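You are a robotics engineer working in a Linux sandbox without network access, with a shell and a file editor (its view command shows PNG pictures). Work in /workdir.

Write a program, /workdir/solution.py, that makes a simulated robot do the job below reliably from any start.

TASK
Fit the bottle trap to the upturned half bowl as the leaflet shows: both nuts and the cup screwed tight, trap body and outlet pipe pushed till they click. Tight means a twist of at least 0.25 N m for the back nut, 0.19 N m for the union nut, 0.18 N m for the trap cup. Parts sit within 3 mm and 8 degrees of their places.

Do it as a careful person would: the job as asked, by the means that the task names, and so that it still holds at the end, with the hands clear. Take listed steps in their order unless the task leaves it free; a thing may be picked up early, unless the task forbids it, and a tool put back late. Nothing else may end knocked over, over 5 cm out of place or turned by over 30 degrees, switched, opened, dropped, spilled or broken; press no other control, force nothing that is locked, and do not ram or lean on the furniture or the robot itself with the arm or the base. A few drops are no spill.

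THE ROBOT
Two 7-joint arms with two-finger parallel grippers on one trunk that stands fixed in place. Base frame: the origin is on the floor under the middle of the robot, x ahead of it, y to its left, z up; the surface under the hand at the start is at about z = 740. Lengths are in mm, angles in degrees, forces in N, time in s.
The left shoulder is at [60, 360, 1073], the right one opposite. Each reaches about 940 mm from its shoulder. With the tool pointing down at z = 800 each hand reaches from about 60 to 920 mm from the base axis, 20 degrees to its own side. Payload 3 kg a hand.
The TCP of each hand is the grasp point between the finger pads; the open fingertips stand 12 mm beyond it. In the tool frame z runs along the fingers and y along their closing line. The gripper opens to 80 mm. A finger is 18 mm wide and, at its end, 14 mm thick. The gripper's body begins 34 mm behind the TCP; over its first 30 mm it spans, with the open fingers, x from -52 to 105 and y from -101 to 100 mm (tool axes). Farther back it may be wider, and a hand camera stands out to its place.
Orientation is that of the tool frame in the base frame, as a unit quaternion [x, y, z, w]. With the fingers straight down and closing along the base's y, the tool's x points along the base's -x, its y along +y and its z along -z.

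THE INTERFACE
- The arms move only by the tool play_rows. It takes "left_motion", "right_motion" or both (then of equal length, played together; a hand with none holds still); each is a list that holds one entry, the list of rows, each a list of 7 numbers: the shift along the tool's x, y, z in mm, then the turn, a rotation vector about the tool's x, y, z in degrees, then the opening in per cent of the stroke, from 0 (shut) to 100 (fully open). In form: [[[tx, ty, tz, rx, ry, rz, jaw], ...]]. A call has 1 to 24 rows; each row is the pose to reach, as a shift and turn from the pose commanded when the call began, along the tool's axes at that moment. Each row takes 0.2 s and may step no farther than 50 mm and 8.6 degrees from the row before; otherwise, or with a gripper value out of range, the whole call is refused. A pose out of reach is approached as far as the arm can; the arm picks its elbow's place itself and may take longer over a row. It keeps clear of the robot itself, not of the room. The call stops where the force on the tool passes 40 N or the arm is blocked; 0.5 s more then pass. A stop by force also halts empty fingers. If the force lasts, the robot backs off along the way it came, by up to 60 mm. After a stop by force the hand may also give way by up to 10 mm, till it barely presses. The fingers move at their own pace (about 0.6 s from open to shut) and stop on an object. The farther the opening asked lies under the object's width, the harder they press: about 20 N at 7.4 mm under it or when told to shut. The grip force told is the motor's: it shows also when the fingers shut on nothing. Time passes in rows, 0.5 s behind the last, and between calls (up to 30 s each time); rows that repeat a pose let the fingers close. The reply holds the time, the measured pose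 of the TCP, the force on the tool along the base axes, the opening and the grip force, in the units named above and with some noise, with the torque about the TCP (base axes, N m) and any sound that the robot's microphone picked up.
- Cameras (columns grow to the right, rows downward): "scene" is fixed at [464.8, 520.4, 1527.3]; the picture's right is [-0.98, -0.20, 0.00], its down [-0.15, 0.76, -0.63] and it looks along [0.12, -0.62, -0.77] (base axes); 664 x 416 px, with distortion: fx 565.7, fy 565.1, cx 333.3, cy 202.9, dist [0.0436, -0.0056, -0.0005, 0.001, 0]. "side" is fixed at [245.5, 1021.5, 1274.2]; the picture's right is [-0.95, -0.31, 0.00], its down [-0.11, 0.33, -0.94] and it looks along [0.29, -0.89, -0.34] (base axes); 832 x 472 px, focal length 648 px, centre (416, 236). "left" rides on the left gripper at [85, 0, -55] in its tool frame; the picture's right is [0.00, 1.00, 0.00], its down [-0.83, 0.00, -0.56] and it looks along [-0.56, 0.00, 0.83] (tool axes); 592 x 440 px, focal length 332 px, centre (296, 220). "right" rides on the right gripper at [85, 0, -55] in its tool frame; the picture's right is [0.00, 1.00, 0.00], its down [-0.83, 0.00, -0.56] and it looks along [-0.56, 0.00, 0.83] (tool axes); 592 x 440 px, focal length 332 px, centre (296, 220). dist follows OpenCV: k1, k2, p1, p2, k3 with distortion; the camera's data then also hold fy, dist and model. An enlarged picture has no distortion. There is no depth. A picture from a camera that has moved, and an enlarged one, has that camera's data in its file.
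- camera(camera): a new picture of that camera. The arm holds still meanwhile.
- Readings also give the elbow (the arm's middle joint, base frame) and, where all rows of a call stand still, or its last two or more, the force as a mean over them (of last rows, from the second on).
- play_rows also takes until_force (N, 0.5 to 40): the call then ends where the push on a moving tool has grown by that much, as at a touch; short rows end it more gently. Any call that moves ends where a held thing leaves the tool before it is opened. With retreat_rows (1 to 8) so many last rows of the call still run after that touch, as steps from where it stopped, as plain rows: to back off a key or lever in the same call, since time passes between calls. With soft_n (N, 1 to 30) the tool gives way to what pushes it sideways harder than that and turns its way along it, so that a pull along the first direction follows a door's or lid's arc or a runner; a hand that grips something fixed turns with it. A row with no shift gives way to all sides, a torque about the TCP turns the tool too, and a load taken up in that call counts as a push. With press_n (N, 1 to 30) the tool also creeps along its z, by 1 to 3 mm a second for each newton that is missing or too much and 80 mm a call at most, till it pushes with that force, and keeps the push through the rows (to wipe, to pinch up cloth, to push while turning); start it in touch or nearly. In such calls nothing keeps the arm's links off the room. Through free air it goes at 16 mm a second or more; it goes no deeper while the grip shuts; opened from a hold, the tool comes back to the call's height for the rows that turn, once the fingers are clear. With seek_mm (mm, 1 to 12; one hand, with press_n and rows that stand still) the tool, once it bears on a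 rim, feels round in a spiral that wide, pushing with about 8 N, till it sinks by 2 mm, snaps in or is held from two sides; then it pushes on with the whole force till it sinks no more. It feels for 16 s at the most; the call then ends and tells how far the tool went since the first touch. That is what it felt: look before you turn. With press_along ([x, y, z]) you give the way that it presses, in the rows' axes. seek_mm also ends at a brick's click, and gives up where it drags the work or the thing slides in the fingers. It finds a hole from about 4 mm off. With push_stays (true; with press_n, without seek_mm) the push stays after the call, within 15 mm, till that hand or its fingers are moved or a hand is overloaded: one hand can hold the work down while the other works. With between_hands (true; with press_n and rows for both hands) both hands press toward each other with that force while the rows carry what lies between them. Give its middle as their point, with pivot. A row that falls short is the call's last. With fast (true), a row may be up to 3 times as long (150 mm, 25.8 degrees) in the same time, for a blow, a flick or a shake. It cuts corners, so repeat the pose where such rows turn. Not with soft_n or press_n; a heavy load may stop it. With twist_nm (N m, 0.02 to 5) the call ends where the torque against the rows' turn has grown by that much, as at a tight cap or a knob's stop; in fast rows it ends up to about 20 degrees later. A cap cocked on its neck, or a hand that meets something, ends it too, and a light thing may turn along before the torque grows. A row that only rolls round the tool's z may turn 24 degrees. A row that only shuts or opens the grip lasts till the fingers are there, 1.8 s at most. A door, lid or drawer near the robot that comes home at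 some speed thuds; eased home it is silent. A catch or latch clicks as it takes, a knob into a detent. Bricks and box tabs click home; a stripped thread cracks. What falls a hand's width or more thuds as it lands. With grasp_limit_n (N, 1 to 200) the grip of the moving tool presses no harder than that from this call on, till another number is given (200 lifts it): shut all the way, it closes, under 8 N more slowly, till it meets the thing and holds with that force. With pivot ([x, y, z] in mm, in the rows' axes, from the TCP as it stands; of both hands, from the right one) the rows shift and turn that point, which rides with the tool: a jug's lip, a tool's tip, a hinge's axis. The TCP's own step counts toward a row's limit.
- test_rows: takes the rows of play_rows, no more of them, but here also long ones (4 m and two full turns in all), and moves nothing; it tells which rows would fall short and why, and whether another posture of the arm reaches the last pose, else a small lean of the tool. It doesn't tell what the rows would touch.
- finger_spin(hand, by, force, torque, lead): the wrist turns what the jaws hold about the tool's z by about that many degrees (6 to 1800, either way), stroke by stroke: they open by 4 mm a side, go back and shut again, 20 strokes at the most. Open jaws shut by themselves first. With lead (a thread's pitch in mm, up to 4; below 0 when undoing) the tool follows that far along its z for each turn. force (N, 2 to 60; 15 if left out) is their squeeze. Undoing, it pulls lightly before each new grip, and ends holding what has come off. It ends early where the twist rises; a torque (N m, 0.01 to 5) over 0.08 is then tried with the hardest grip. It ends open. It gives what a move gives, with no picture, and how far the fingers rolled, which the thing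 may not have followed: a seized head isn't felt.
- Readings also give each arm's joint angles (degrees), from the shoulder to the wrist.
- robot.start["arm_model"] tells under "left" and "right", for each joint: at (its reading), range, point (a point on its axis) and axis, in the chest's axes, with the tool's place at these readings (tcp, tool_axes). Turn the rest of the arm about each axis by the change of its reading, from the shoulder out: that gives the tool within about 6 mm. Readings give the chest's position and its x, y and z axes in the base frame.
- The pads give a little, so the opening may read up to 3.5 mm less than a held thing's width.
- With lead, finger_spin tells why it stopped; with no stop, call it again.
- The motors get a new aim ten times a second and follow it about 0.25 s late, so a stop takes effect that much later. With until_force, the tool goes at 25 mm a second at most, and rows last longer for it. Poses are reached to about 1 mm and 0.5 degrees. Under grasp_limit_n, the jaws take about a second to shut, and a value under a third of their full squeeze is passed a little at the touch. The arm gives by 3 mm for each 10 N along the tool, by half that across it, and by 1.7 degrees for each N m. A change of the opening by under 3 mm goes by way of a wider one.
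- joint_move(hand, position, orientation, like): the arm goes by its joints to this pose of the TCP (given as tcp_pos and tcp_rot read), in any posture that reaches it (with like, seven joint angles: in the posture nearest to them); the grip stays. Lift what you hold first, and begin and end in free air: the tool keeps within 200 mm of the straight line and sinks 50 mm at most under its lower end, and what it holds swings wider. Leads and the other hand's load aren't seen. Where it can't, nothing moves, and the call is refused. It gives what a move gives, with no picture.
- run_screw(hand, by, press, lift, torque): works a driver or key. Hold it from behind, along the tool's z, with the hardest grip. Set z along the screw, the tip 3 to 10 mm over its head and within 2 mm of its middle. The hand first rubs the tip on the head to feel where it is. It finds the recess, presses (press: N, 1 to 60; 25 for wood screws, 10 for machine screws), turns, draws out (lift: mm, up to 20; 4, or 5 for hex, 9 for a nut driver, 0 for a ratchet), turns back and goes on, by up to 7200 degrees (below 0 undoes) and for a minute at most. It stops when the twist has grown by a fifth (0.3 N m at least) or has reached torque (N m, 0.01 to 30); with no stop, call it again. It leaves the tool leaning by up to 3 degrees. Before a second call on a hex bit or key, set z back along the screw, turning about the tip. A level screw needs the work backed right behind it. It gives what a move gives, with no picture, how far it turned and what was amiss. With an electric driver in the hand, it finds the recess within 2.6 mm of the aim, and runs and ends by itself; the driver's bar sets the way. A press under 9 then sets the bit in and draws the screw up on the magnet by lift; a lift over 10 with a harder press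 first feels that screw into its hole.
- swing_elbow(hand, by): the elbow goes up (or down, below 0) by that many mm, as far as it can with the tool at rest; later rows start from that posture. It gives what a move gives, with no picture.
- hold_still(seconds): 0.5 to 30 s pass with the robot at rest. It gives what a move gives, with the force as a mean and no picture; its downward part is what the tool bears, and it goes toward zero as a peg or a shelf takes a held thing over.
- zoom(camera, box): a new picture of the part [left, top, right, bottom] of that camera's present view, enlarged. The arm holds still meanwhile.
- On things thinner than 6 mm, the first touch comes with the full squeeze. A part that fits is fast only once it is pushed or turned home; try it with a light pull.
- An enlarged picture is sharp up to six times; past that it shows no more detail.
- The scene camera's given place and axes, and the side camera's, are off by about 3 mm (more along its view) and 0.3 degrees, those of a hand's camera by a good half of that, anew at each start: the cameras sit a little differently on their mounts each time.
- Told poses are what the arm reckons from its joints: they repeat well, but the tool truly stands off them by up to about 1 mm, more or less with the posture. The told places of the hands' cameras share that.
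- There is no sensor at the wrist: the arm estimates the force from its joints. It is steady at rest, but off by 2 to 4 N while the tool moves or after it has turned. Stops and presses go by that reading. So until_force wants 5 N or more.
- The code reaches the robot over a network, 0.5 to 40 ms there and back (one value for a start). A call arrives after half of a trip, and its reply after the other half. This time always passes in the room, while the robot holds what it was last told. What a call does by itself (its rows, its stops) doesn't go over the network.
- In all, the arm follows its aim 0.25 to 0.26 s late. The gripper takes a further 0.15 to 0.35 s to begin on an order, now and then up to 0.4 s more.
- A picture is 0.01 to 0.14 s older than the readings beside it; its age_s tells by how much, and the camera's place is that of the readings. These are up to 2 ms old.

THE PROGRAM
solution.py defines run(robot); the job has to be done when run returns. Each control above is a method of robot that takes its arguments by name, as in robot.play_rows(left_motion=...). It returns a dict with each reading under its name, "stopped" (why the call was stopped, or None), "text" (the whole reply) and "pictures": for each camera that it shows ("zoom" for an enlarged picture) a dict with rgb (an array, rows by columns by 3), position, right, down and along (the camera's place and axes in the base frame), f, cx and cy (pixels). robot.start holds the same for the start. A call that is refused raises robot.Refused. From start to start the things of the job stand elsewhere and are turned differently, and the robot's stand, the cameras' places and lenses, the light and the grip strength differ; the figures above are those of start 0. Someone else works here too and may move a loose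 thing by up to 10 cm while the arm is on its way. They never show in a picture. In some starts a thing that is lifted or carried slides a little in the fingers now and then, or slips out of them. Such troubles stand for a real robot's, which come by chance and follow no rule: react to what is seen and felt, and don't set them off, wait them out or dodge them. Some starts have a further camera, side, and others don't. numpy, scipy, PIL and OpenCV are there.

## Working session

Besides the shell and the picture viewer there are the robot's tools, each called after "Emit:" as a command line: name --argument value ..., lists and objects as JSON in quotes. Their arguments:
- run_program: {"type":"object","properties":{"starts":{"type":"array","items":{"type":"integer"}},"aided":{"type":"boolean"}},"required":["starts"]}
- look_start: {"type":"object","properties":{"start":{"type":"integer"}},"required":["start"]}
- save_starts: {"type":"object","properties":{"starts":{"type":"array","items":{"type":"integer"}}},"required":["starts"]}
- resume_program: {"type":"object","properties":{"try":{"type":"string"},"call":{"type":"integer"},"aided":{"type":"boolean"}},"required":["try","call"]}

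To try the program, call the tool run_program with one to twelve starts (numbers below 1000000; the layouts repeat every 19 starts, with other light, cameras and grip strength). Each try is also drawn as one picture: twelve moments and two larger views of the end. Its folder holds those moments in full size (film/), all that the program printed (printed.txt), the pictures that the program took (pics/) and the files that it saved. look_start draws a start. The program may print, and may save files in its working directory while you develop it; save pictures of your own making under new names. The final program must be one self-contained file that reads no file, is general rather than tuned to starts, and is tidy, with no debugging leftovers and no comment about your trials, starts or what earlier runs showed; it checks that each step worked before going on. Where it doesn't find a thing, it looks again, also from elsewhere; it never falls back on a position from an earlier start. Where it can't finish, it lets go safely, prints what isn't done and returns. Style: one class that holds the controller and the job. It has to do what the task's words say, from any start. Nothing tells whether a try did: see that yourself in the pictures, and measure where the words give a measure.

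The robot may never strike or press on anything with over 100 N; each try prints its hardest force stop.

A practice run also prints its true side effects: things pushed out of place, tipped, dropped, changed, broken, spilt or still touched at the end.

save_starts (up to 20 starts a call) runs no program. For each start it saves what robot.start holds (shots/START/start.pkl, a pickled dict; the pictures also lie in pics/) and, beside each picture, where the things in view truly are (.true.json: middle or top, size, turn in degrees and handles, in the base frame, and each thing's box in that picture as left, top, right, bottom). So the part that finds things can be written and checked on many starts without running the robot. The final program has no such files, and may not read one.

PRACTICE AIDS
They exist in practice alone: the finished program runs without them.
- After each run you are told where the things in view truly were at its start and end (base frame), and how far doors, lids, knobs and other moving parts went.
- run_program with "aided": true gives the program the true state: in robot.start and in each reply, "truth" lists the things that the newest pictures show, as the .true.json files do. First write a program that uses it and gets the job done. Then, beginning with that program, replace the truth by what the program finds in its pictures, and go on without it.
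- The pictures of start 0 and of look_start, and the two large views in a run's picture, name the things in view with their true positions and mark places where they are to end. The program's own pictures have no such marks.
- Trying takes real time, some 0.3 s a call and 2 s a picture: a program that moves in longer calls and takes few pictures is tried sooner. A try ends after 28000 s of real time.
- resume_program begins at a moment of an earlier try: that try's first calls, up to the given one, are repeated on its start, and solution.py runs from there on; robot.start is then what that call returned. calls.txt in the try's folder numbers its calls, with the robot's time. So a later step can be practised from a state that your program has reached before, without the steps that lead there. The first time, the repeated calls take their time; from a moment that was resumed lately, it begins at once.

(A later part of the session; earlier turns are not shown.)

```bash
cd /workdir; diff dev/m2_044.bak dev/m2.py | head -400
```

```text
12a13,22
> def crowding(heights):
>     """A function that gives the cost of having some points among these heights, by the room that is left."""
>     maps = {margin: widened(heights, margin) for margin in (2, 5, 9, 13, 17, 21)}
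> 
>     def cost(points):
>         room = max([0] + [margin for margin, grown in maps.items() if (points[:, 2] > grown[map_cells(points)]).all()])
>         return 3 * (21 - room) + 100 * (room < 9) + 300 * (room < 5) + 500 * (room < 2)
>     return cost
> 
> 
51a62,71
> def underside(lean):
>     """How far the hand, its fingers aside, reaches under the TCP."""
>     return -min((grid(*box) @ tool(0, lean)[2]).min() for box in HAND_BOXES)
> 
> 
> def can_stand(lean, height):
>     """Whether the hand clears the table at this lean, with the TCP that high."""
>     return abs(lean) < 69 and underside(lean) < height - 4
> 
> 
79a100,128
> def grip_point(name, pos, rot, yaw, lean):
>     """Where the TCP goes to take a part."""
>     part, axes = PARTS[name], tool(yaw, lean)
>     if has_fallen(rot):
>         middle = pos + rot[:, 2] * min(part['height'] - 15, part['tips'] + FINGERTIP)
>         return np.r_[middle[:2], max(middle[2], extent(name, pos, rot)[0] + 17.5)]
>     lowest = REST_TOP - 4 if pos[2] == REST_TOP else pos[2] + .3
>     tips = max(pos[2] + part['tips'], lowest + 9 * abs(axes[2, 0]))
>     touch = np.clip(pos[2] + part['height'] - tips, 0, 2 * FINGERTIP) / 2
>     return np.r_[pos[:2], tips + touch] - axes[:, 2] * (FINGERTIP + touch / axes[2, 2])
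> 
> 
> def holds(name, pos, rot):
>     """The (cost, turn from the part's heading, lean) of the ways in which the fingers can take it."""
>     if has_fallen(rot):
>         tcp = grip_point(name, pos, rot, 0, 0)
>         now, then = tcp[2] - extent(name, pos, rot)[0], (tcp - pos) @ rot[:, 2]
>         ways = [(a, lean, lean + tilt(rot) * (1 if a else -1)) for a in (0, 180) for lean in range(-25, 61, 5)]
>         return [(.4 * abs(lean) + (.8 * abs(stood) if can_stand(stood, then) else 150), a, lean)
>                 for a, lean, stood in ways if underside(lean) < now - 5 and (name != BODY or abs(stood) < 25)]
>     if pos[2] == REST_TOP:
>         turns = [(10 * (abs(a) != 90), a) for a in range(-180, 180, 10) if abs(wrap(a, 180)) < 35 or abs(a) == 90]
>     elif name == BODY:
>         turns = [(.4 * abs(wrap(a, 180)), a) for a in range(-180, 180, 5) if abs(wrap(a, 180)) <= 25]
>     else:
>         turns = [(0, a) for a in range(-180, 180, 10)]
>     return [(cost + .8 * abs(lean), a, lean) for cost, a in turns for lean in (0, 10, 20, 30, -10, -20)]
> 
> 
85c134
<     CUP: dict(tight=.18, start=148, free=700, lean=0, hold=36, short=0),
---
>     CUP: dict(tight=.18, start=148, free=880, lean=0, hold=36, short=0),
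87a137
> LIGHT_GRIP = 7
88a139
> PUSH_GAPS = {RUBBER: 49.5, FIBRE: 49.5, CUP_SEAL: 52, BODY: 41, CUP: 10, OUTLET: 20}
107a159,161
>         self.lost = set()
>         self.searched = set()
>         self.spots = []
136a191,200
>     def hear(self, reply):
>         """Notes whether the last catch that was heard took or came apart, and passes the reply on."""
>         for sound in re.findall('snap|click|pop', ''.join(re.findall('heard.*', reply['text']))):
>             self.clicked = sound != 'pop'
>         return reply
> 
>     def lose(self, name, how):
>         self.lost.add(name)
>         raise LookupError(f'the {name} {how}')
> 
138,140c202,203
<         """Plays the rows and tells whether they were stopped. Notes clicks and a part that slips out."""
<         self.reading = self.robot.play_rows(**{f'{self.hand}_motion': [rows]}, **options)
<         self.clicked |= any(word in self.reading['text'].partition('heard')[2] for word in ('snap', 'click'))
---
>         """Plays the rows and tells whether they were stopped. Notes a part that slips out."""
>         self.reading = self.hear(self.robot.play_rows(**{f'{self.hand}_motion': [rows]}, **options))
144c207
<             raise LookupError(f'the {name} slipped out of the fingers')
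---
>             self.lose(name, 'slipped out of the fingers')
179,182c242
<         points = hand_points(80)
<         if self.held:
<             points = np.vstack([points, surface(PARTS[self.held['name']]['pieces'], 6)[0] @ self.held['rot'].T
<                                 + self.held['pos']])
---
>         points = np.vstack([hand_points(80), self.held_points(6)])
212,213c272,274
<         self.reading = self.robot.joint_move(hand=self.hand, position=self.reading[f'{self.hand}_tcp_pos'],
<                                              orientation=self.reading[f'{self.hand}_tcp_rot'], like=list(map(float, like)))
---
>         reply = self.robot.joint_move(hand=self.hand, position=self.read('tcp_pos').tolist(),
>                                       orientation=self.read('tcp_rot').tolist(), like=list(map(float, like)))
>         self.reading = self.hear(reply)
235c296
<     def set_jaws(self, opening):
---
>     def set_jaws(self, opening, **options):
237c298
<         self.send([[0, 0, 0, 0, 0, 0, self.jaw[self.hand]]] * 3)
---
>         self.send([[0, 0, 0, 0, 0, 0, self.jaw[self.hand]]] * 3, **options)
268c329,335
<     def obstacles(self, without=None):
---
>     def held_points(self, spacing):
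>         """Points on the held part, if there is one, in the tool's frame."""
>         if not self.held:
>             return np.zeros((0, 3))
>         return self.held['pos'] + surface(PARTS[self.held['name']]['pieces'], spacing)[0] @ self.held['rot'].T
> 
>     def obstacles(self, *without, room=True):
270,271c337,338
<         heights = self.ground.copy()
<         things = [(PARTS[name]['pieces'], *pose) for name, pose in self.loose.items() if name != without]
---
>         heights = self.ground * room
>         things = [(PARTS[name]['pieces'], *pose) for name, pose in self.loose.items() if name not in without]
294,296c361,362
<         if held and self.held:
<             points = surface(PARTS[self.held['name']]['pieces'], 2)[0] @ self.held['rot'].T + self.held['pos']
<             points = pos + points @ axes.T
---
>         if held:
>             points = pos + self.held_points(2) @ axes.T
312c378
<             picture = self.robot.camera(camera=self.hand)['pictures'][self.hand]
---
>             picture = self.hear(self.robot.camera(camera=self.hand))['pictures'][self.hand]
319c385,386
<             picture = self.robot.zoom(camera=self.hand, box=[int(x) for x in (*corner, *(corner + box))])['pictures']['zoom']
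---
>             reply = self.robot.zoom(camera=self.hand, box=[int(x) for x in (*corner, *(corner + box))])
>             picture = self.hear(reply)['pictures']['zoom']
358,360c425,426
<         """Notes the bowl's pose, with its x along the short side that the outlet is to face."""
<         facing = heading(self.bowl[1][:, 0]) if self.bowl else -90
<         self.bowl = np.r_[pos[:2], BOWL_TOP], turn('z', facing + wrap(heading(rot[:, 0]) - facing, 180))
---
>         """Notes the bowl's pose; its x points the way that the outlet is to face."""
>         self.bowl = np.r_[pos[:2], BOWL_TOP], turn('z', facing(rot))
396c462
<         merit, *bowl = max(bowls, key=lambda place: place[0])
---
>         merit, pos, rot = max(bowls, key=lambda place: place[0])
399c465
<         self.set_bowl(*bowl)
---
>         self.set_bowl(pos, turn('z', wrap(facing(rot) + 90, 180) - 90))
405,406c471,474
<         heights, known = height_map(views), self.obstacles()
<         self.ground = np.where((heights < TABLE + 8) | (widened(known, 9) > TABLE), 0, heights).astype(np.float32)
---
>         self.ground = height_map(views)
>         self.ground[(self.ground < TABLE + 8) | (widened(self.obstacles(room=False), 9) > TABLE)] = 0
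>         places = [pos for name, (pos, _) in self.loose.items() if name not in RINGS]
>         self.spots = [(a + b) / 2 for a, b in itertools.combinations_with_replacement(places, 2)]
408,409c476,477
<     def note_places(self, names, views, box, floors):
<         """Notes where the named parts stand in the views, the surest first and never two in one place."""
---
>     def note_places(self, names, views, box, floors, places=()):
>         """Notes where the named parts are in the views, the surest first and never two in one place."""
411,413c479,480
<         places = [(name, *place) for name in names for place in standing(name, views, plan, box, floors(name))]
<         for name in names:
<             self.loose.pop(name, None)
---
>         places = [*places, *((name, *place) for name in names
>                              for place in standing(name, views, plan, box, floors(name)))]
419a487,498
>     def find_again(self, name, views, box):
>         """Notes where a lost part stands in the views, or lies among the lumps that are new on the table."""
>         places = []
>         if name in FALLEN_TILTS:
>             new = height_map(views) > np.maximum(widened(self.obstacles(), 10), TABLE + 8)
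>             dense = cv2.GaussianBlur(new.astype(np.float32), (0, 0), 22 / CELL)
>             peaks = np.argwhere(dense == cv2.dilate(dense, np.ones((9, 9))))
>             for spot in AREA[0] + CELL * (peaks[np.argsort(-dense[tuple(peaks.T)])[:5]] + .5):
>                 floor = BOWL_TOP if bowl_heights(*self.bowl)[map_cells(spot)] > BOWL_TOP else TABLE
>                 places += [(name, *place) for place in lying(name, views, np.r_[spot, floor])]
>         self.note_places([name], views, box, lambda _: [TABLE, BOWL_TOP] + [REST_TOP] * (name in RINGS), places)
> 
422,426c501,505
<         def floors(_):
<             return [TABLE, BOWL_TOP] + [REST_TOP] * (name in RINGS)
< 
<         if name in self.loose:
<             middle, views = np.r_[self.loose.pop(name)[0][:2], TABLE], []
---
>         self.lost.discard(name)
>         self.searched.add(name)
>         last = self.loose.pop(name, None)
>         if last:
>             middle, views = np.r_[last[0][:2], TABLE], []
429,431c508,509
<             inward = turn('z', heading(shoulder(self.hand) - middle))
<             for offset in ((0, 70, 0), (90, 50, 0), (90, -50, 0), (0, -70, 0)):
<                 self.go_to_see(middle + inward @ offset, 230, -30)
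---
>             for offset in circle(62, 4):
>                 self.go_to_see(middle + offset, 240, -85)
433c511
<             self.note_places([name], views, middle[:2] + [[-190, -190], [190, 190]], floors)
---
>             self.find_again(name, views, middle[:2] + [[-190, -190], [190, 190]])
437c515
<             self.note_places([name], views + self.take_survey(), AREA, floors)
---
>             self.find_again(name, views + self.take_survey(), AREA)
439a518,538
>         if not last:
>             self.ground[widened(self.obstacles(room=False), 9) > TABLE] = 0
> 
>     def neighbours(self, name, within):
>         """The other loose parts near this one, the rings aside."""
>         return [other for other, (pos, _) in self.loose.items()
>                 if other not in (name, *RINGS) and np.linalg.norm(pos - self.loose[name][0]) < within]
> 
>     def check_neighbours(self, name):
>         """From over a part, sees that no other has been moved to where the hand is about to go."""
>         others = [other for other in self.neighbours(name, 260) if other not in self.searched]
>         if not others:
>             return
>         view, box = self.look(), self.loose[name][0][:2] + [[-150, -150], [150, 150]]
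>         plan = edge_plan([view], box)
>         for other in others:
>             taken = widened(self.obstacles(other), 6) > TABLE
>             for merit, pos, _ in standing(other, [view], plan, box, [TABLE]):
>                 if (merit > .14 and 6 < np.linalg.norm(pos - self.loose[other][0]) < 130
>                         and taken[map_cells(pos + circle(PARTS[other]['radius'], 16))].mean() < .4):
>                     self.lose(other, 'has been moved')
442c541
<         """Measures the bowl's place and heading by its pads; looks farther if it has been moved."""
---
>         """Measures the bowl by its pads, as screwing drags it round clockwise; looks farther if it has been moved."""
447c546
<             turns = [turn('z', a) @ self.bowl[1] for a in around(45, 2.5)]
---
>             turns = [turn('z', a) @ self.bowl[1] for a in np.arange(-130, 46, 2.5)]
450c549,550
<             found = fit(model, [view], self.bowl[0] + shifts[i], turns[k], [3, 3, .3, 0, 0, 3], windows=(2.5, 1.5, 1, .6))
---
>             found = fit(model, [view], self.bowl[0] + shifts[i], turns[k], [3, 3, .3, 0, 0, 3],
>                         windows=(2.5, 1.5, 1, .6))
457c557
<         onto = PARTS[name]['onto']
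---
>         onto, span = PARTS[name]['onto'], 28 if name == OUTLET else 10
459c559
<         view = self.look(np.r_[self.seat(name)[:2], BOWL_TOP + height] - np.outer([0, 20], UP), 38)
---
>         view = self.look(np.r_[self.seat(name)[:2], BOWL_TOP + height] - np.outer([0, 20], UP), span + 28)
464c564
<         found = locate(model, view, *self.bowl, 10, [3, 3, 2, 0, 0, 0])
---
>         found = locate(model, view, *self.bowl, span, [3, 3, 2, 0, 0, 0])
477,485d576
<     @staticmethod
<     def grip_point(name, pos, yaw, lean):
<         """Where the TCP goes to take the part that stands at pos."""
<         part, axes = PARTS[name], tool(yaw, lean)
<         lowest = REST_TOP - 4 if pos[2] == REST_TOP else pos[2] + .3
<         tips = max(pos[2] + part['tips'], lowest + 9 * abs(axes[2, 0]))
<         touch = np.clip(pos[2] + part['height'] - tips, 0, 2 * FINGERTIP) / 2
<         return np.r_[pos[:2], tips + touch] - axes[:, 2] * (FINGERTIP + touch / axes[2, 2])
< 
491c582
<             yaws = [yaw for yaw in yaws if abs(wrap(yaw - heading(self.bowl[1][:, 0]), 180)) < 30]
---
>             yaws = [yaw for yaw in yaws if abs(wrap(yaw - facing(self.bowl[1]), 180)) < 30]
495c586
<     def grasps(self, name):
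---
>     def grasps(self, name, *without):
498,515c589,596
<         turns = np.arange(-180, 180, 10.0)
<         heights = self.obstacles(without=name)
<         if pos[2] == REST_TOP:
<             turns = [a for a in turns if abs(wrap(a, 180)) < 35 or abs(a) == 90]
<             heights[heights < REST_TOP + 9] = 0
<         elif name == BODY:
<             turns = [a for a in np.arange(-180, 180, 5.0) if abs(wrap(a, 180)) <= 25]
<         heights[heights < pos[2] + 4] = 0
<         margins = (2, 5, 9, 13, 17, 21)
<         maps, points, ways = [widened(heights, m) for m in margins], hand_points(PARTS[name]['width'] + 12), []
<         for lean, a in itertools.product((0, 10, 20, 30, -10, -20), turns):
<             yaw = heading(rot[:, 0]) + a
<             tcp = self.grip_point(name, pos, yaw, lean)
<             spots = tcp + points @ tool(yaw, lean).T
<             room = max([0] + [m for m, grown in zip(margins, maps) if (spots[:, 2] > grown[map_cells(spots)]).all()])
<             cost = .8 * abs(lean) + 3 * (21 - room) + 100 * (room < 9) + 300 * (room < 5) + 500 * (room < 2)
<             cost += .4 * abs(wrap(a, 180)) * (name == BODY) + 10 * (pos[2] == REST_TOP and abs(a) != 90)
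<             ends = [heading(self.bowl[1][:, 0]) + a] if name == BODY else np.arange(-180, 180, 15.0)
---
>         heights = self.obstacles(name, *without)
>         heights[heights < extent(name, pos, rot)[0] + (9 if pos[2] == REST_TOP else 4)] = 0
>         crowded, points, ways = crowding(heights), hand_points(PARTS[name]['width'] + 12), []
>         for cost, a, lean in holds(name, pos, rot):
>             yaw = facing(rot) + a
>             tcp = grip_point(name, pos, rot, yaw, lean)
>             cost += crowded(tcp + points @ tool(yaw, lean).T)
>             ends = [facing(self.bowl[1]) + a] if name == BODY else np.arange(-180, 180, 15.0)
517,521c598,602
<                 taking = strain(min(ease(hand, tcp + UP * up, yaw, lean) for up in (0, 110)))
<                 if taking < 1000:
<                     placing, _ = min(self.placings(name, hand, tool(yaw, lean).T @ (pos - tcp), lean, ends))
<                     ways.append((cost + taking + placing + 8 * (hand != self.hand) + .02 * abs(
<                         wrap(yaw - middle_yaw(hand, tcp))), hand, yaw, lean))
---
>                 effort = strain(min(ease(hand, tcp + UP * up, yaw, lean) for up in (0, 110)))
>                 if effort < 1000 and not has_fallen(rot):
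>                     effort += min(self.placings(name, hand, tool(yaw, lean).T @ (pos - tcp), lean, ends))[0]
>                 effort += 8 * (hand != self.hand) + .02 * abs(wrap(yaw - middle_yaw(hand, tcp)))
>                 ways.append((cost + effort, hand, yaw, lean))
524,525c605,606
<     def pick(self, name, attempt):
<         """Takes a standing part; each new attempt passes over more of the grasps that were thought best."""
---
>     def pick(self, name, attempt=0):
>         """Takes a part; each new attempt passes over more of the grasps that were thought best."""
527a609
>         top = extent(name, pos, rot)[1]
530,531c612,613
<             tcp = self.grip_point(name, pos, yaw, lean)
<             over = np.r_[tcp[:2], max(pos[2] + part['height'] + 50, TABLE + 115)]
---
>             tcp = grip_point(name, pos, rot, yaw, lean)
>             over = np.r_[tcp[:2], max(top + 50, TABLE + 115)]
539c621
<         found = locate(model_of(name), view, pos, rot, 6, [3, 3, 1, 0, 0, 4 * (name == BODY)])
---
>         found = locate(model_of(name), view, pos, rot, 6, [3, 3, 1, *free_turns(name, rot)])
541,542c623,624
<             raise LookupError(f'the {name} is no longer where it was')
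<         yaw += wrap(heading(found['rot'][:, 0]) - heading(rot[:, 0]))
---
>             self.lose(name, 'is no longer where it was')
>         yaw += wrap(facing(found['rot']) - facing(rot))
544,545c626,628
<         tcp = self.grip_point(name, pos, yaw, lean)
<         self.arrive(np.r_[tcp[:2], pos[2] + part['height'] + FINGERTIP + 6], yaw, lean, .4)
---
>         self.check_neighbours(name)
>         tcp = grip_point(name, pos, rot, yaw, lean)
>         self.arrive(np.r_[tcp[:2], top + FINGERTIP + 6], yaw, lean, .4)
548c631
<             raise LookupError(f'the fingers met something on their way to the {name}')
---
>             self.lose(name, 'could not be reached, as the fingers met something')
553c636
<             raise LookupError(f'the fingers did not get hold of the {name}')
---
>             self.lose(name, 'did not come between the fingers')
557c640
<                          origin=pos, yaw=yaw)
---
>                          origin=None if has_fallen(rot) else (pos, yaw))
559a643,700
>     def landing(self, spot, yaw):
>         """The pose at which the held part rests on a spot: upright if the hold allows, or else as it lay."""
>         lean = self.upright_lean()
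>         if not self.held['origin'] and not can_stand(lean, 3 - self.held['pos'] @ self.held['rot'][:, 2]):
>             lean -= np.sign(lean) * FALLEN_TILTS[self.held['name']]
>         axes = tool(yaw, lean)
>         lowest = extent(self.held['name'], np.zeros(3), axes @ self.held['rot'])[0]
>         return spot - UP * lowest - axes @ self.held['pos'], yaw, lean
> 
>     def free_spot(self):
>         """The roomiest place on the table for the held part, and the hand's yaw there."""
>         crowded, hand, ways = crowding(self.obstacles()), hand_points(round(self.held['width']) + 12), []
>         for yaw in range(-180, 180, 15):
>             offset, _, lean = self.landing(np.zeros(3), yaw)
>             turns, rot = [(yaw, lean)], tool(yaw, lean) @ self.held['rot']
>             turns += [(facing(rot), 55)] * int(has_fallen(rot))
>             points = np.vstack([self.held_points(4) @ tool(yaw, lean).T] + [hand @ tool(*t).T for t in turns])
>             for spot in self.spots:
>                 tcp = spot + offset
>                 effort = strain(min(ease(self.hand, tcp + UP * up, *t) for up in (0, 110) for t in turns))
>                 if effort < 1000:
>                     apart = min([110] + [np.linalg.norm(spot - pos) for pos, _ in self.loose.values()])
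>                     effort += crowded(tcp + points) - apart / 2 + np.linalg.norm(tcp - self.pose()[0]) / 20
>                     ways.append((effort + .05 * abs(wrap(yaw - middle_yaw(self.hand, tcp))), spot, (tcp, yaw, lean)))
>         for effort, spot, (tcp, yaw, lean) in sorted(ways, key=lambda way: way[0])[:12]:
>             if effort < 800 and self.reaches((tcp + 110 * UP, yaw, lean), (tcp, yaw, lean)):
>                 return spot, yaw
>         raise RuntimeError(f'there is no room to set the {self.held["name"]} down')
> 
>     def set_down(self, elsewhere=False):
>         """Puts the held part back where it stood or, if asked or if it had fallen, on a free spot."""
>         spot, yaw = self.free_spot() if elsewhere or not self.held['origin'] else self.held['origin']
>         self.travel(*self.landing(spot + 40 * UP, yaw))
>         self.measure_held()
>         self.arrive(*self.landing(spot + 15 * UP, yaw))
```

```bash
cd /workdir; diff dev/m2_044.bak dev/m2.py | sed -n 400,760p
```

```text
>         self.arrive(*self.landing(spot + 15 * UP, yaw))
>         self.lower(*self.landing(spot - .5 * UP, yaw), 3)
>         pos, rot = self.held_pose()
>         self.loose[self.held['name']] = (pos, rot) if has_fallen(rot) else (spot, turn('z', facing(rot)))
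>         self.let_go()
>         self.rise(80)
> 
>     def prepare(self, name):
>         """Moves a neighbour aside that leaves the hand no room at a part, and stands the part up if it has fallen."""
>         def cost(*without):
>             return min([1000] + [way[0] for way in self.grasps(name, *without)])
> 
>         if cost() > 800:
>             other = min(self.neighbours(name, 190), key=cost, default=None)
>             if other and cost(other) < 800:
>                 self.pick(other)
>                 self.set_down(elsewhere=True)
>         for _ in range(3):
>             if not has_fallen(self.loose[name][1]):
>                 return
>             self.pick(name)
>             self.set_down()
>         raise RuntimeError(f'the {name} could not be stood up')
> 
572a714,717
>     def upright_lean(self):
>         axis = self.held['rot'][:, 2]
>         return heading([-axis[2], axis[0]])
> 
575,576c720
<         axis = self.held['rot'][:, 2]
<         lean = heading([-axis[2], axis[0]])
---
>         yaw, lean = self.pose()[1], self.upright_lean()
578,579c722
<             return heading(self.bowl[1][:, 0]) - heading(tool(0, lean) @ self.held['rot'][:, 0]), lean
<         yaw = self.pose()[1]
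---
>             return facing(self.bowl[1]) - facing(tool(0, lean) @ self.held['rot']), lean
581c724,725
<         return min(ways, key=lambda way: way[0] + .05 * abs(self.within_wrist(self.seat(name), way[1], 0)[1] - yaw))[1], lean
---
>         best = min(ways, key=lambda way: way[0] + .05 * abs(self.within_wrist(self.seat(name), way[1], 0)[1] - yaw))
>         return best[1], lean
602c746,749
<         self.set_bowl(self.bowl[0] + shift * (name != OUTLET), self.bowl[1])
---
>         foot = self.seat(name) + shift
>         if name == OUTLET:
>             self.set_bowl(self.bowl[0], turn('z', heading(foot - self.bowl[0])))
>         self.set_bowl(self.bowl[0] + foot - self.seat(name), self.bowl[1])
604d750
<         foot = self.seat(name) + shift * (1 if name == OUTLET else UP)
620c766,768
<         self.clicked = False
---
>         self.clicked &= name not in CLICKING
>         if name == CUP:
>             self.set_jaws(0, grasp_limit_n=LIGHT_GRIP)
630,633c778
<             for force in (10, 18, 26):
<                 if not self.clicked:
<                     self.press(force)
<             if self.clicked:
---
>             if self.click_home():
636a782
>         self.set_jaws(0, grasp_limit_n=200)
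643a790,812
>     def click_home(self):
>         """Presses harder and harder until a catch has taken, and tells whether it has."""
>         for force in (10, 16, 24):
>             if not self.clicked:
>                 self.press(force)
>         return self.clicked
> 
>     def push_home(self, name, turned=0.0):
>         """Presses on a fitted part with the fingertips, turned from their present yaw by about that much."""
>         top = np.r_[self.seat(name)[:2], BOWL_TOP + self.fitted[name] + PARTS[name]['height']]
>         ways = self.placings(name, self.hand, np.array([0, 0, FINGERTIP]), 0, around(180, 10))
>         yaw = min(ways, key=lambda way: way[0] + .1 * abs(wrap(way[1] - self.pose()[1] - turned, 180)))[1]
>         over = np.r_[top[:2], self.stack_top()[2] + FINGERTIP + 5]
>         self.jaw[self.hand] = PUSH_GAPS[name] / .8
>         self.travel(over + 15 * UP, yaw, 0)
>         self.arrive(over, yaw, 0, .3)
>         self.lower(top + FINGERTIP * UP, yaw, 0, 2.5)
>         if name in RINGS:
>             self.press(10)
>         else:
>             self.click_home()
>         self.rise(over[2] + 15 - self.read('tcp_pos')[2])
> 
646a816
>         self.set_jaws(width + 11, grasp_limit_n=200)
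655a826,829
>         for turned in (0, 90) if name in RINGS else ():
>             if high is None or high > 2:
>                 self.push_home(name, turned)
>                 high = self.height_over_seat(name)
658,669c832,834
<             raise (LookupError if high is None else RuntimeError)(f'the {name} does not sit in its place')
< 
<     def put_back(self):
<         """Stands the held part where it was taken from."""
<         name, pos, yaw = self.held['name'], self.held['origin'], self.held['yaw']
<         lean = self.upright_turn(name)[1]
<         tcp = pos - tool(yaw, lean) @ self.held['pos']
<         self.travel(tcp + 30 * UP, yaw, lean)
<         self.lower(tcp, yaw, lean, 3)
<         self.loose[name] = pos, turn('z', heading(self.held_pose()[1][:, 0]))
<         self.let_go()
<         self.rise(80)
---
>             if high is None:
>                 self.lose(name, 'is not in its place')
>             raise RuntimeError(f'the {name} does not sit down in its place')
701c866
<     def swing(self, name, yaw, **options):
---
>     def swing(self, name, yaw, sink=0.0, **options):
705c870
<         return self.play([self.wrench_pose(name, step[1]) for step in steps + steps[-1:]], **options)
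---
>         return self.play([self.wrench_pose(name, step[1], -sink) for step in steps + steps[-1:]], **options)
707,710c872,874
<     def stroke(self, name, start, *turns):
<         """Takes hold at a yaw and makes these turns, clockwise; gives their sum and the mean twist after them."""
<         self.swing(name, start)
<         self.arrive(*self.wrench_pose(name, start), .8)
---
>     def take_hold(self, name, yaw):
>         self.swing(name, yaw)
>         self.arrive(*self.wrench_pose(name, yaw), .8)
715c879,885
<         options, twists = dict(press_n=8, twist_nm=.7) if turns[0] > 25 else dict(press_n=11), []
---
> 
>     def stroke(self, name, start, *turns, **options):
>         """Takes hold at a yaw and makes these turns, clockwise; gives their sum and the mean twist after them."""
>         self.take_hold(name, start)
>         twists = []
>         if 'press_n' in options:
>             options['press_along'] = [float(x) for x in -self.tcp()[1][2]]
717c887
<             self.swing(name, yaw, press_along=[float(x) for x in -self.tcp()[1][2]], **options)
---
>             self.swing(name, yaw, **options)
724c894,897
<         """Runs a nut or the cup down the free part of its thread, in long strokes."""
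---
>         """Runs a nut or the cup down the free part of its thread, in long strokes.
> 
>         The cup is started with a light hand, as a firm one would work the body off its catch.
>         """
727c900,904
<             turned, _ = self.stroke(name, first, min(thread['free'] - total, first - last))
---
>             light = name == CUP and total < 600
>             if name == CUP:
>                 self.set_jaws(PARTS[name]['width'] + 11, grasp_limit_n=LIGHT_GRIP if light else 200)
>             options = dict(sink=2) if light else dict(press_n=8, twist_nm=.7)
>             turned, _ = self.stroke(name, first, min(thread['free'] - total, first - last), **options)
734c911
<         """Goes on in short strokes and tells whether the part came tight.
---
>         """Goes on in short strokes and gives the twist at which the part is tight, or None if it never is.
737a915
>         The grip is limited, so that the fingers slip before the bowl is dragged round.
740,741c918,920
<         for _ in range(45):
<             _, twist = self.stroke(name, yaw, 11, 3, 3)
---
>         self.set_jaws(PARTS[name]['width'] + 11, grasp_limit_n=25)
>         for _ in range(70):
>             _, twist = self.stroke(name, yaw, 11, 3, 3, press_n=11)
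743,745c922,924
<                 return True
<             proof = max(0, proof - self.stroke(name, yaw - 17, -4, -2, -2)[1] - .13) if twist > .2 else 0
<         return False
---
>                 return twist
>             proof = max(0, proof - self.stroke(name, yaw - 17, -4, -2, -2, press_n=11)[1] - .13) if twist > .2 else 0
>         return None
763c942
<             tight = self.tighten(name, entry + 10)
---
>             twist = self.tighten(name, entry + 10)
765c944
<             self.move(*self.wrench_pose(name, self.pose()[1], back), step=15)
---
>             self.move(*self.wrench_pose(name, self.pose()[1], back), step=15, grasp_limit_n=200)
768c947
<         if not tight:
---
>         if twist is None:
769a949,993
>         print(f'The {name} is tight at {twist:.2f} N m.')
> 
>     def measure_swivel(self):
>         """How far the body is turned from its place, counter-clockwise; None if its socket isn't seen."""
>         def merit(pose):
>             lens = pose[0] + tool(*pose[1:]) @ LENS
>             return min(np.linalg.norm((lens - self.bowl[0])[:2]), 105) - .05 * abs(pose[1] - yaw) - .3 * abs(pose[2])
> 
>         for ahead in (10, 30):
>             yaw = self.pose()[1]
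>             self.travel(*max(self.viewpoints(np.r_[self.seat(OUTLET)[:2], self.stack_top()[2]], 50, ahead), key=merit))
>             shift = self.measure_mouth(OUTLET)
>             if shift is not None:
>                 return wrap(heading(self.seat(OUTLET) + shift - self.bowl[0]) - facing(self.bowl[1]))
>         return None
> 
>     def straighten(self, swivel):
>         """Eases the body off its catch by the cup, turns it back and pushes it home again."""
>         yaw = np.mean(self.wrench_range(CUP, self.hand))
>         pos = self.wrench_pose(CUP, yaw)[0]
>         self.jaw[self.hand] = (PARTS[CUP]['width'] + 11) / .8
>         self.travel(pos, yaw, 0)
>         self.take_hold(CUP, yaw)
>         self.move(pos + 6 * UP, yaw, 0, rest=1)
>         if not self.clicked:
>             yaw -= swivel
>             self.arrive(pos + 6 * UP, yaw, 0, .6)
>         self.lower(pos, yaw, 0, 2)
>         self.click_home()
>         self.set_jaws(PARTS[CUP]['width'] + 11)
>         self.rise(self.stack_top()[2] + 40 - self.read('tcp_pos')[2])
> 
>     def align_body(self):
>         """Sees that screwing the cup has not turned the body from its place, and puts that right if it has."""
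>         swivel = self.measure_swivel()
>         for _ in range(3):
>             if swivel is None or abs(swivel) < 3.5:
>                 break
>             print(f'Straightening the {BODY} by {-swivel:.0f} degrees.')
>             self.straighten(swivel)
>             self.measure_bowl()
>             self.height_over_seat(CUP)
>             swivel = self.measure_swivel()
>         if swivel is None or abs(swivel) > 7:
>             print(f'Not done: the {BODY} could not be seen to face the right way.')
775,776c999,1000
<         lost, setbacks = name not in self.loose, 0
<         for _ in range(8):
---
>         setbacks, self.searched = 0, set()
>         for _ in range(10):
778,779c1002,1004
<                 if lost:
<                     self.search(name)
---
>                 for lost in sorted(self.lost | ({name} - set(self.loose))):
>                     self.search(lost)
>                 self.prepare(name)
784d1008
<                 lost = True
786c1010
<                 lost, setbacks = False, setbacks + 1
---
>                 setbacks += 1
791c1015
<                     self.put_back()
---
>                     self.set_down()
800a1025,1030
>         if name == CUP:
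>             self.align_body()
>         if BODY in self.fitted and not self.clicked:
>             self.push_home(next(top for top in (OUTLET, CUP, BODY) if top in self.fitted))
>             if not self.clicked:
>                 raise RuntimeError('a catch has come apart and did not take again')
804c1034
<         for step in (lambda: self.held and self.put_back(), self.park):
---
>         for step in (lambda: self.held and self.set_down(), self.park):
815a1046
>                 print(f'Fitted: the {name}{", with a click" * (name in CLICKING)}.')
```

```bash
cd /workdir; for s in 49 50 51 52 53 54 55 56 57 58 59 60; do echo "== $s"; grep -E "measure_bowl|tighten|  bowl |END|!!" runs/044_start$s/log.txt | cut -c1-150; done; head -5 runs/050_start100/calls.txt; cat runs/050_start100/printed.txt
```

```text
== 49
== 50
[70 102.9]   bowl [647.56 -40.76 810.  ] -80.43059438027313 waste: [648.0, -41.0] z[740.0, 846.0] yaw -80.0 tilt 0 missing []
[285 565.0] tighten (back nut -69.35) -> True
[289 569.4]   fit51 measure_bowl [645.68 -41.04 809.36] axis [ 0. -0.] yaw -99.6 score 1.00 seen 0.82
[289 569.4] measure_bowl [645.68 -41.04 810.  ] -99.6 waste: [646.0, -41.0] z[740.0, 846.0] yaw -99.0 tilt 0 | trap body: [635.0, -261.0] z[740.0, 815
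[873 1441.5] tighten (union nut 151.11) -> True
[877 1447.9]   fit77 measure_bowl [641.81 -36.62 810.  ] axis [-0.  0.] yaw -105.0 score 1.00 seen 0.57
[877 1447.9] measure_bowl [641.81 -36.62 810.  ] -105.0 waste: [642.0, -37.0] z[740.0, 846.0] yaw 75.0 tilt 0 | trap body: [635.0, -261.0] z[740.0, 81
[1135 1869.9] tighten (trap cup 84.00) -> True
[1139 1874.2]   fit107 measure_bowl [640.53 -36.91 810.05] axis [-0.  0.] yaw -105.1 score 0.98 seen 0.78
[1139 1874.2] measure_bowl [640.53 -36.91 810.  ] -105.1 waste: [642.0, -38.0] z[740.0, 846.0] yaw 75.0 tilt 0 | trap body: [635.0, -61.0] z[887.0, 96
[1168 1920.1] END ['rubber washer', 'fibre washer', 'back nut', 'flanged seal', 'tailpiece', 'union nut', 'trap body', 'cup seal', 'dip tube', 'trap c
== 51
[72 108.4]   bowl [637.61  49.02 810.  ] -92.6650957607912 waste: [638.0, 49.0] z[740.0, 846.0] yaw -93.0 tilt 0 missing []
[235 469.1] tighten (back nut -63.29) -> True
[239 474.2]   fit43 measure_bowl [635.88  51.09 810.63] axis [-0.  0.] yaw -106.1 score 1.00 seen 0.74
[239 474.2] measure_bowl [635.88  51.09 810.  ] -106.1 waste: [636.0, 51.0] z[740.0, 846.0] yaw -106.0 tilt 0 | trap body: [675.0, -122.0] z[740.0, 81
[574 1032.4] tighten (union nut 163.02) -> True
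[578 1039.5]   fit69 measure_bowl [631.6   52.6  809.63] axis [-0.  0.] yaw -146.4 score 1.00 seen 0.48
[578 1039.5] measure_bowl [631.6  52.6 810. ] -146.4 waste: [632.0, 53.0] z[740.0, 846.0] yaw -146.0 tilt 0 | trap body: [675.0, -122.0] z[740.0, 815.
[853 1487.3] tighten (trap cup -63.15) -> True
[857 1491.7]   fit105 measure_bowl [620.59  42.14 810.  ] axis [-0. -0.] yaw -136.0 score 0.31 seen 0.50
[859 1496.7]   fit106 measure_bowl [631.76  54.55 810.36] axis [-0.  0.] yaw -147.1 score 0.98 seen 0.66
[859 1496.7] measure_bowl [631.76  54.55 810.  ] -147.1 waste: [633.0, 55.0] z[740.0, 846.0] yaw -147.0 tilt 0 | trap body: [610.0, 50.0] z[887.0, 962
[876 1522.4]   fit117 measure_bowl [633.39  55.64 810.06] axis [ 0. -0.] yaw -147.4 score 0.98 seen 0.67
[876 1522.4] measure_bowl [633.39  55.64 810.  ] -147.4 waste: [633.0, 55.0] z[740.0, 846.0] yaw -147.0 tilt 0 | trap body: [610.0, 50.0] z[887.0, 962
[881 1527.1]   fit120 measure_bowl [633.23  55.61 810.11] axis [ 0. -0.] yaw -147.4 score 0.97 seen 0.68
[881 1527.1] measure_bowl [633.23  55.61 810.  ] -147.4 waste: [633.0, 55.0] z[740.0, 846.0] yaw -147.0 tilt 0 | trap body: [610.0, 50.0] z[887.0, 962
[886 1531.9]   fit123 measure_bowl [633.47  55.68 809.99] axis [ 0. -0.] yaw -147.4 score 0.99 seen 0.66
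[886 1531.9] measure_bowl [633.47  55.68 810.  ] -147.4 waste: [633.0, 55.0] z[740.0, 846.0] yaw -147.0 tilt 0 | trap body: [610.0, 50.0] z[887.0, 962
[891 1536.5]   fit126 measure_bowl [633.38  55.54 810.13] axis [ 0. -0.] yaw -147.4 score 0.95 seen 0.68
[891 1536.5] measure_bowl [633.38  55.54 810.  ] -147.4 waste: [633.0, 55.0] z[740.0, 846.0] yaw -147.0 tilt 0 | trap body: [610.0, 50.0] z[887.0, 962
[910 1574.2]   fit130 measure_bowl [633.38  55.74 810.05] axis [ 0. -0.] yaw -147.4 score 0.99 seen 0.67
[910 1574.2] measure_bowl [633.38  55.74 810.  ] -147.4 waste: [633.0, 55.0] z[740.0, 846.0] yaw -147.0 tilt 0 | trap body: [610.0, 50.0] z[887.0, 962
[915 1578.7]   fit133 measure_bowl [633.23  55.7  810.04] axis [ 0. -0.] yaw -147.4 score 0.96 seen 0.66
[915 1578.7] measure_bowl [633.23  55.7  810.  ] -147.4 waste: [633.0, 55.0] z[740.0, 846.0] yaw -147.0 tilt 0 | trap body: [610.0, 50.0] z[887.0, 962
[920 1583.4]   fit136 measure_bowl [633.62  55.71 809.99] axis [ 0. -0.] yaw -147.4 score 0.99 seen 0.66
[920 1583.4] measure_bowl [633.62  55.71 810.  ] -147.4 waste: [633.0, 55.0] z[740.0, 846.0] yaw -147.0 tilt 0 | trap body: [610.0, 50.0] z[887.0, 962
[925 1588.1]   fit139 measure_bowl [633.46  55.43 809.99] axis [ 0. -0.] yaw -147.4 score 0.98 seen 0.67
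[925 1588.1] measure_bowl [633.46  55.43 810.  ] -147.4 waste: [633.0, 55.0] z[740.0, 846.0] yaw -147.0 tilt 0 | trap body: [610.0, 50.0] z[887.0, 962
[946 1627.8]   fit143 measure_bowl [633.45  55.49 810.05] axis [ 0. -0.] yaw -147.4 score 0.98 seen 0.68
[946 1627.8] measure_bowl [633.45  55.49 810.  ] -147.4 waste: [633.0, 55.0] z[740.0, 846.0] yaw -147.0 tilt 0 | trap body: [610.0, 50.0] z[887.0, 962
[951 1632.6]   fit146 measure_bowl [633.17  55.79 810.01] axis [ 0. -0.] yaw -147.4 score 0.98 seen 0.67
[951 1632.6] measure_bowl [633.17  55.79 810.  ] -147.4 waste: [633.0, 55.0] z[740.0, 846.0] yaw -147.0 tilt 0 | trap body: [610.0, 50.0] z[887.0, 962
[956 1637.3]   fit149 measure_bowl [633.26  55.66 810.12] axis [ 0. -0.] yaw -147.4 score 0.98 seen 0.67
[956 1637.3] measure_bowl [633.26  55.66 810.  ] -147.4 waste: [633.0, 55.0] z[740.0, 846.0] yaw -147.0 tilt 0 | trap body: [610.0, 50.0] z[887.0, 962
[961 1641.8]   fit152 measure_bowl [633.12  55.96 809.98] axis [ 0. -0.] yaw -147.4 score 0.98 seen 0.66
[961 1641.8] measure_bowl [633.12  55.96 810.  ] -147.4 waste: [633.0, 55.0] z[740.0, 846.0] yaw -147.0 tilt 0 | trap body: [610.0, 50.0] z[887.0, 962
[979 1678.3]   fit156 measure_bowl [633.35  55.74 810.06] axis [ 0. -0.] yaw -147.4 score 0.99 seen 0.67
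[979 1678.3] measure_bowl [633.35  55.74 810.  ] -147.4 waste: [633.0, 55.0] z[740.0, 846.0] yaw -147.0 tilt 0 | trap body: [610.0, 50.0] z[887.0, 962
[984 1682.9]   fit159 measure_bowl [633.19  55.85 809.9 ] axis [ 0. -0.] yaw -147.4 score 0.97 seen 0.67
[984 1682.9] measure_bowl [633.19  55.85 810.  ] -147.4 waste: [633.0, 55.0] z[740.0, 846.0] yaw -147.0 tilt 0 | trap body: [610.0, 50.0] z[887.0, 962
[989 1687.6]   fit162 measure_bowl [633.25  55.87 809.97] axis [ 0. -0.] yaw -147.4 score 0.98 seen 0.66
[989 1687.6] measure_bowl [633.25  55.87 810.  ] -147.4 waste: [633.0, 55.0] z[740.0, 846.0] yaw -147.0 tilt 0 | trap body: [610.0, 50.0] z[887.0, 962
[994 1692.3]   fit165 measure_bowl [633.15  55.76 810.2 ] axis [0. 0.] yaw -147.4 score 0.98 seen 0.67
[994 1692.3] measure_bowl [633.15  55.76 810.  ] -147.4 waste: [633.0, 55.0] z[740.0, 846.0] yaw -147.0 tilt 0 | trap body: [610.0, 50.0] z[887.0, 962
[994 1692.3] !! fit_part (outlet pipe) RuntimeError('the outlet pipe would not go on')
[1000 1710.4] END ['rubber washer', 'fibre washer', 'back nut', 'flanged seal', 'tailpiece', 'union nut', 'trap body', 'cup seal', 'dip tube', 'trap c
== 52
== 53
[72 113.4]   bowl [ 622.18 -164.2   810.  ] -92.1742172355107 waste: [622.0, -164.0] z[740.0, 846.0] yaw -92.0 tilt 0 missing []
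[262 519.2] tighten (back nut 74.18) -> True
[266 523.6]   fit43 measure_bowl [ 621.06 -166.12  810.59] axis [-0.  0.] yaw -100.3 score 1.00 seen 0.73
[266 523.6] measure_bowl [ 621.06 -166.12  810.  ] -100.3 waste: [620.0, -166.0] z[740.0, 846.0] yaw -100.0 tilt 0 | trap body: [647.0, -357.0] z[740.
[574 1035.0] tighten (union nut 141.59) -> True
[578 1041.7]   fit69 measure_bowl [ 606.98 -165.89  810.01] axis [ 0. -0.] yaw -63.0 score 0.24 seen 0.87
[580 1046.3]   fit70 measure_bowl [ 633.11 -155.99  810.01] axis [-0.  0.] yaw -145.6 score 0.15 seen 1.00
[582 1049.7]   fit71 measure_bowl [ 705.42 -139.21  810.03] axis [-0.  0.] yaw -89.9 score 0.24 seen 1.00
[584 1064.2]   fit72 measure_bowl [ 655.34 -164.75  809.98] axis [-0. -0.] yaw -67.7 score 0.28 seen 0.90
[584 1064.2] !! measure_bowl () RuntimeError('the bowl was not found again')
[584 1064.2] !! fit_part (union nut) RuntimeError('the bowl was not found again')
[585 1078.0] END ['rubber washer', 'fibre washer', 'back nut', 'flanged seal', 'tailpiece']
== 54
[72 115.4]   bowl [609.93 -14.73 810.  ] -90.0551678330888 waste: [610.0, -15.0] z[740.0, 846.0] yaw -90.0 tilt 0 missing []
[257 525.3] tighten (back nut -69.28) -> True
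[261 529.6]   fit43 measure_bowl [608.9  -10.28 810.43] axis [ 0. -0.] yaw -91.5 score 1.00 seen 0.73
[261 529.6] measure_bowl [608.9  -10.28 810.  ] -91.5 waste: [609.0, -11.0] z[740.0, 846.0] yaw -91.0 tilt 0 | trap body: [654.0, -175.0] z[740.0, 815
[577 1044.0] tighten (union nut 154.97) -> True
[581 1050.5]   fit63 measure_bowl [604.82  -5.89 809.79] axis [-0.  0.] yaw -107.3 score 1.00 seen 0.54
[581 1050.5] measure_bowl [604.82  -5.89 810.  ] -107.3 waste: [605.0, -6.0] z[740.0, 846.0] yaw -107.0 tilt 0 | trap body: [654.0, -175.0] z[740.0, 8
[869 1510.4] tighten (trap cup -68.87) -> True
[873 1516.0]   fit87 measure_bowl [604.58  -5.97 810.47] axis [-0.  0.] yaw -107.2 score 0.98 seen 0.74
[873 1516.0] measure_bowl [604.58  -5.97 810.  ] -107.2 waste: [605.0, -6.0] z[740.0, 846.0] yaw -107.0 tilt 0 | trap body: [597.0, -29.0] z[887.0, 96
[902 1567.4] END ['rubber washer', 'fibre washer', 'back nut', 'flanged seal', 'tailpiece', 'union nut', 'trap body', 'cup seal', 'dip tube', 'trap cu
== 55
== 56
== 57
[72 106.3]   bowl [602.35 -73.38 810.  ] -88.1446940805287 waste: [602.0, -74.0] z[740.0, 846.0] yaw -88.0 tilt 0 missing []
[239 473.2] tighten (back nut -73.62) -> True
[243 477.9]   fit43 measure_bowl [602.3  -68.36 809.66] axis [0. 0.] yaw -92.2 score 1.00 seen 0.75
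[243 477.9] measure_bowl [602.3  -68.36 810.  ] -92.2 waste: [602.0, -69.0] z[740.0, 846.0] yaw -92.0 tilt 0 | trap body: [616.0, -279.0] z[740.0, 815
[722 1226.4] tighten (union nut 150.77) -> True
[726 1233.0]   fit69 measure_bowl [598.74 -65.26 809.66] axis [-0.  0.] yaw -141.8 score 1.00 seen 0.47
[726 1233.0] measure_bowl [598.74 -65.26 810.  ] -141.8 waste: [599.0, -65.0] z[740.0, 846.0] yaw -142.0 tilt 0 | trap body: [616.0, -279.0] z[740.0, 
[813 1393.0]   fit98 measure_bowl [599.92 -65.69 809.33] axis [-0.  0.] yaw -141.5 score 0.98 seen 0.66
[813 1393.0] measure_bowl [599.92 -65.69 810.  ] -141.5 waste: [599.0, -65.0] z[740.0, 846.0] yaw -142.0 tilt 0 | trap body: [580.0, -81.0] z[887.0, 9
[1003 1688.0] tighten (trap cup -73.27) -> True
[1007 1692.4]   fit108 measure_bowl [599.5  -64.44 810.03] axis [-0.  0.] yaw -144.1 score 0.88 seen 0.44
[1007 1692.4] measure_bowl [599.5  -64.44 810.  ] -144.1 waste: [599.0, -65.0] z[740.0, 846.0] yaw -144.0 tilt 0 | trap body: [577.0, -76.0] z[887.0, 
[1037 1746.4] END ['rubber washer', 'fibre washer', 'back nut', 'flanged seal', 'tailpiece', 'union nut', 'trap body', 'cup seal', 'dip tube', 'trap c
== 58
[69 99.1]   bowl [640.53  60.7  810.  ] -79.52952829355269 waste: [640.0, 61.0] z[740.0, 846.0] yaw -80.0 tilt 0 missing []
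[96 181.7] !! pick (rubber washer 1) LookupError('the rubber washer is no longer where it was')
[149 262.9] !! search (rubber washer) RuntimeError('the rubber washer was not found')
[149 262.9] !! fit_part (rubber washer) RuntimeError('the rubber washer was not found')
[150 273.5] END []
== 59
[72 107.1]   bowl [659.6  -15.14 810.  ] -90.15511842930323 waste: [660.0, -15.0] z[740.0, 846.0] yaw -90.0 tilt 0 missing []
[346 622.3] tighten (back nut -67.04) -> True
[350 626.9]   fit43 measure_bowl [658.76  -8.83 810.6 ] axis [-0.  0.] yaw -93.6 score 1.00 seen 0.71
[350 626.9] measure_bowl [658.76  -8.83 810.  ] -93.6 waste: [659.0, -8.0] z[740.0, 846.0] yaw -94.0 tilt 0 | trap body: [619.0, -153.0] z[740.0, 815.
[746 1250.0] tighten (union nut 155.33) -> True
[750 1256.4]   fit69 measure_bowl [655.9   -7.54 809.69] axis [-0.  0.] yaw -111.0 score 0.99 seen 0.49
[750 1256.4] measure_bowl [655.9   -7.54 810.  ] -111.0 waste: [657.0, -7.0] z[740.0, 846.0] yaw -111.0 tilt 0 | trap body: [692.0, -194.0] z[710.0, 8
[755 1263.2] !! pick (trap body 0) LookupError('the trap body is no longer where it was')
[805 1332.0] !! search (trap body) RuntimeError('the trap body was not found')
[805 1332.0] !! fit_part (trap body) RuntimeError('the trap body was not found')
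[807 1351.3] END ['rubber washer', 'fibre washer', 'back nut', 'flanged seal', 'tailpiece', 'union nut']
== 60
1 3.2 s play_rows
2 5.7 s play_rows
3 5.7 s camera
4 7.5 s play_rows
5 7.5 s camera
Fitted: the rubber washer.
Trying again: the fibre washer would not go on.
Fitted: the fibre washer.
Stopped: the fingers did not get hold of the back nut. Not done: back nut, flanged seal, tailpiece, union nut, trap body, cup seal, dip tube, trap cup, outlet pipe.
```

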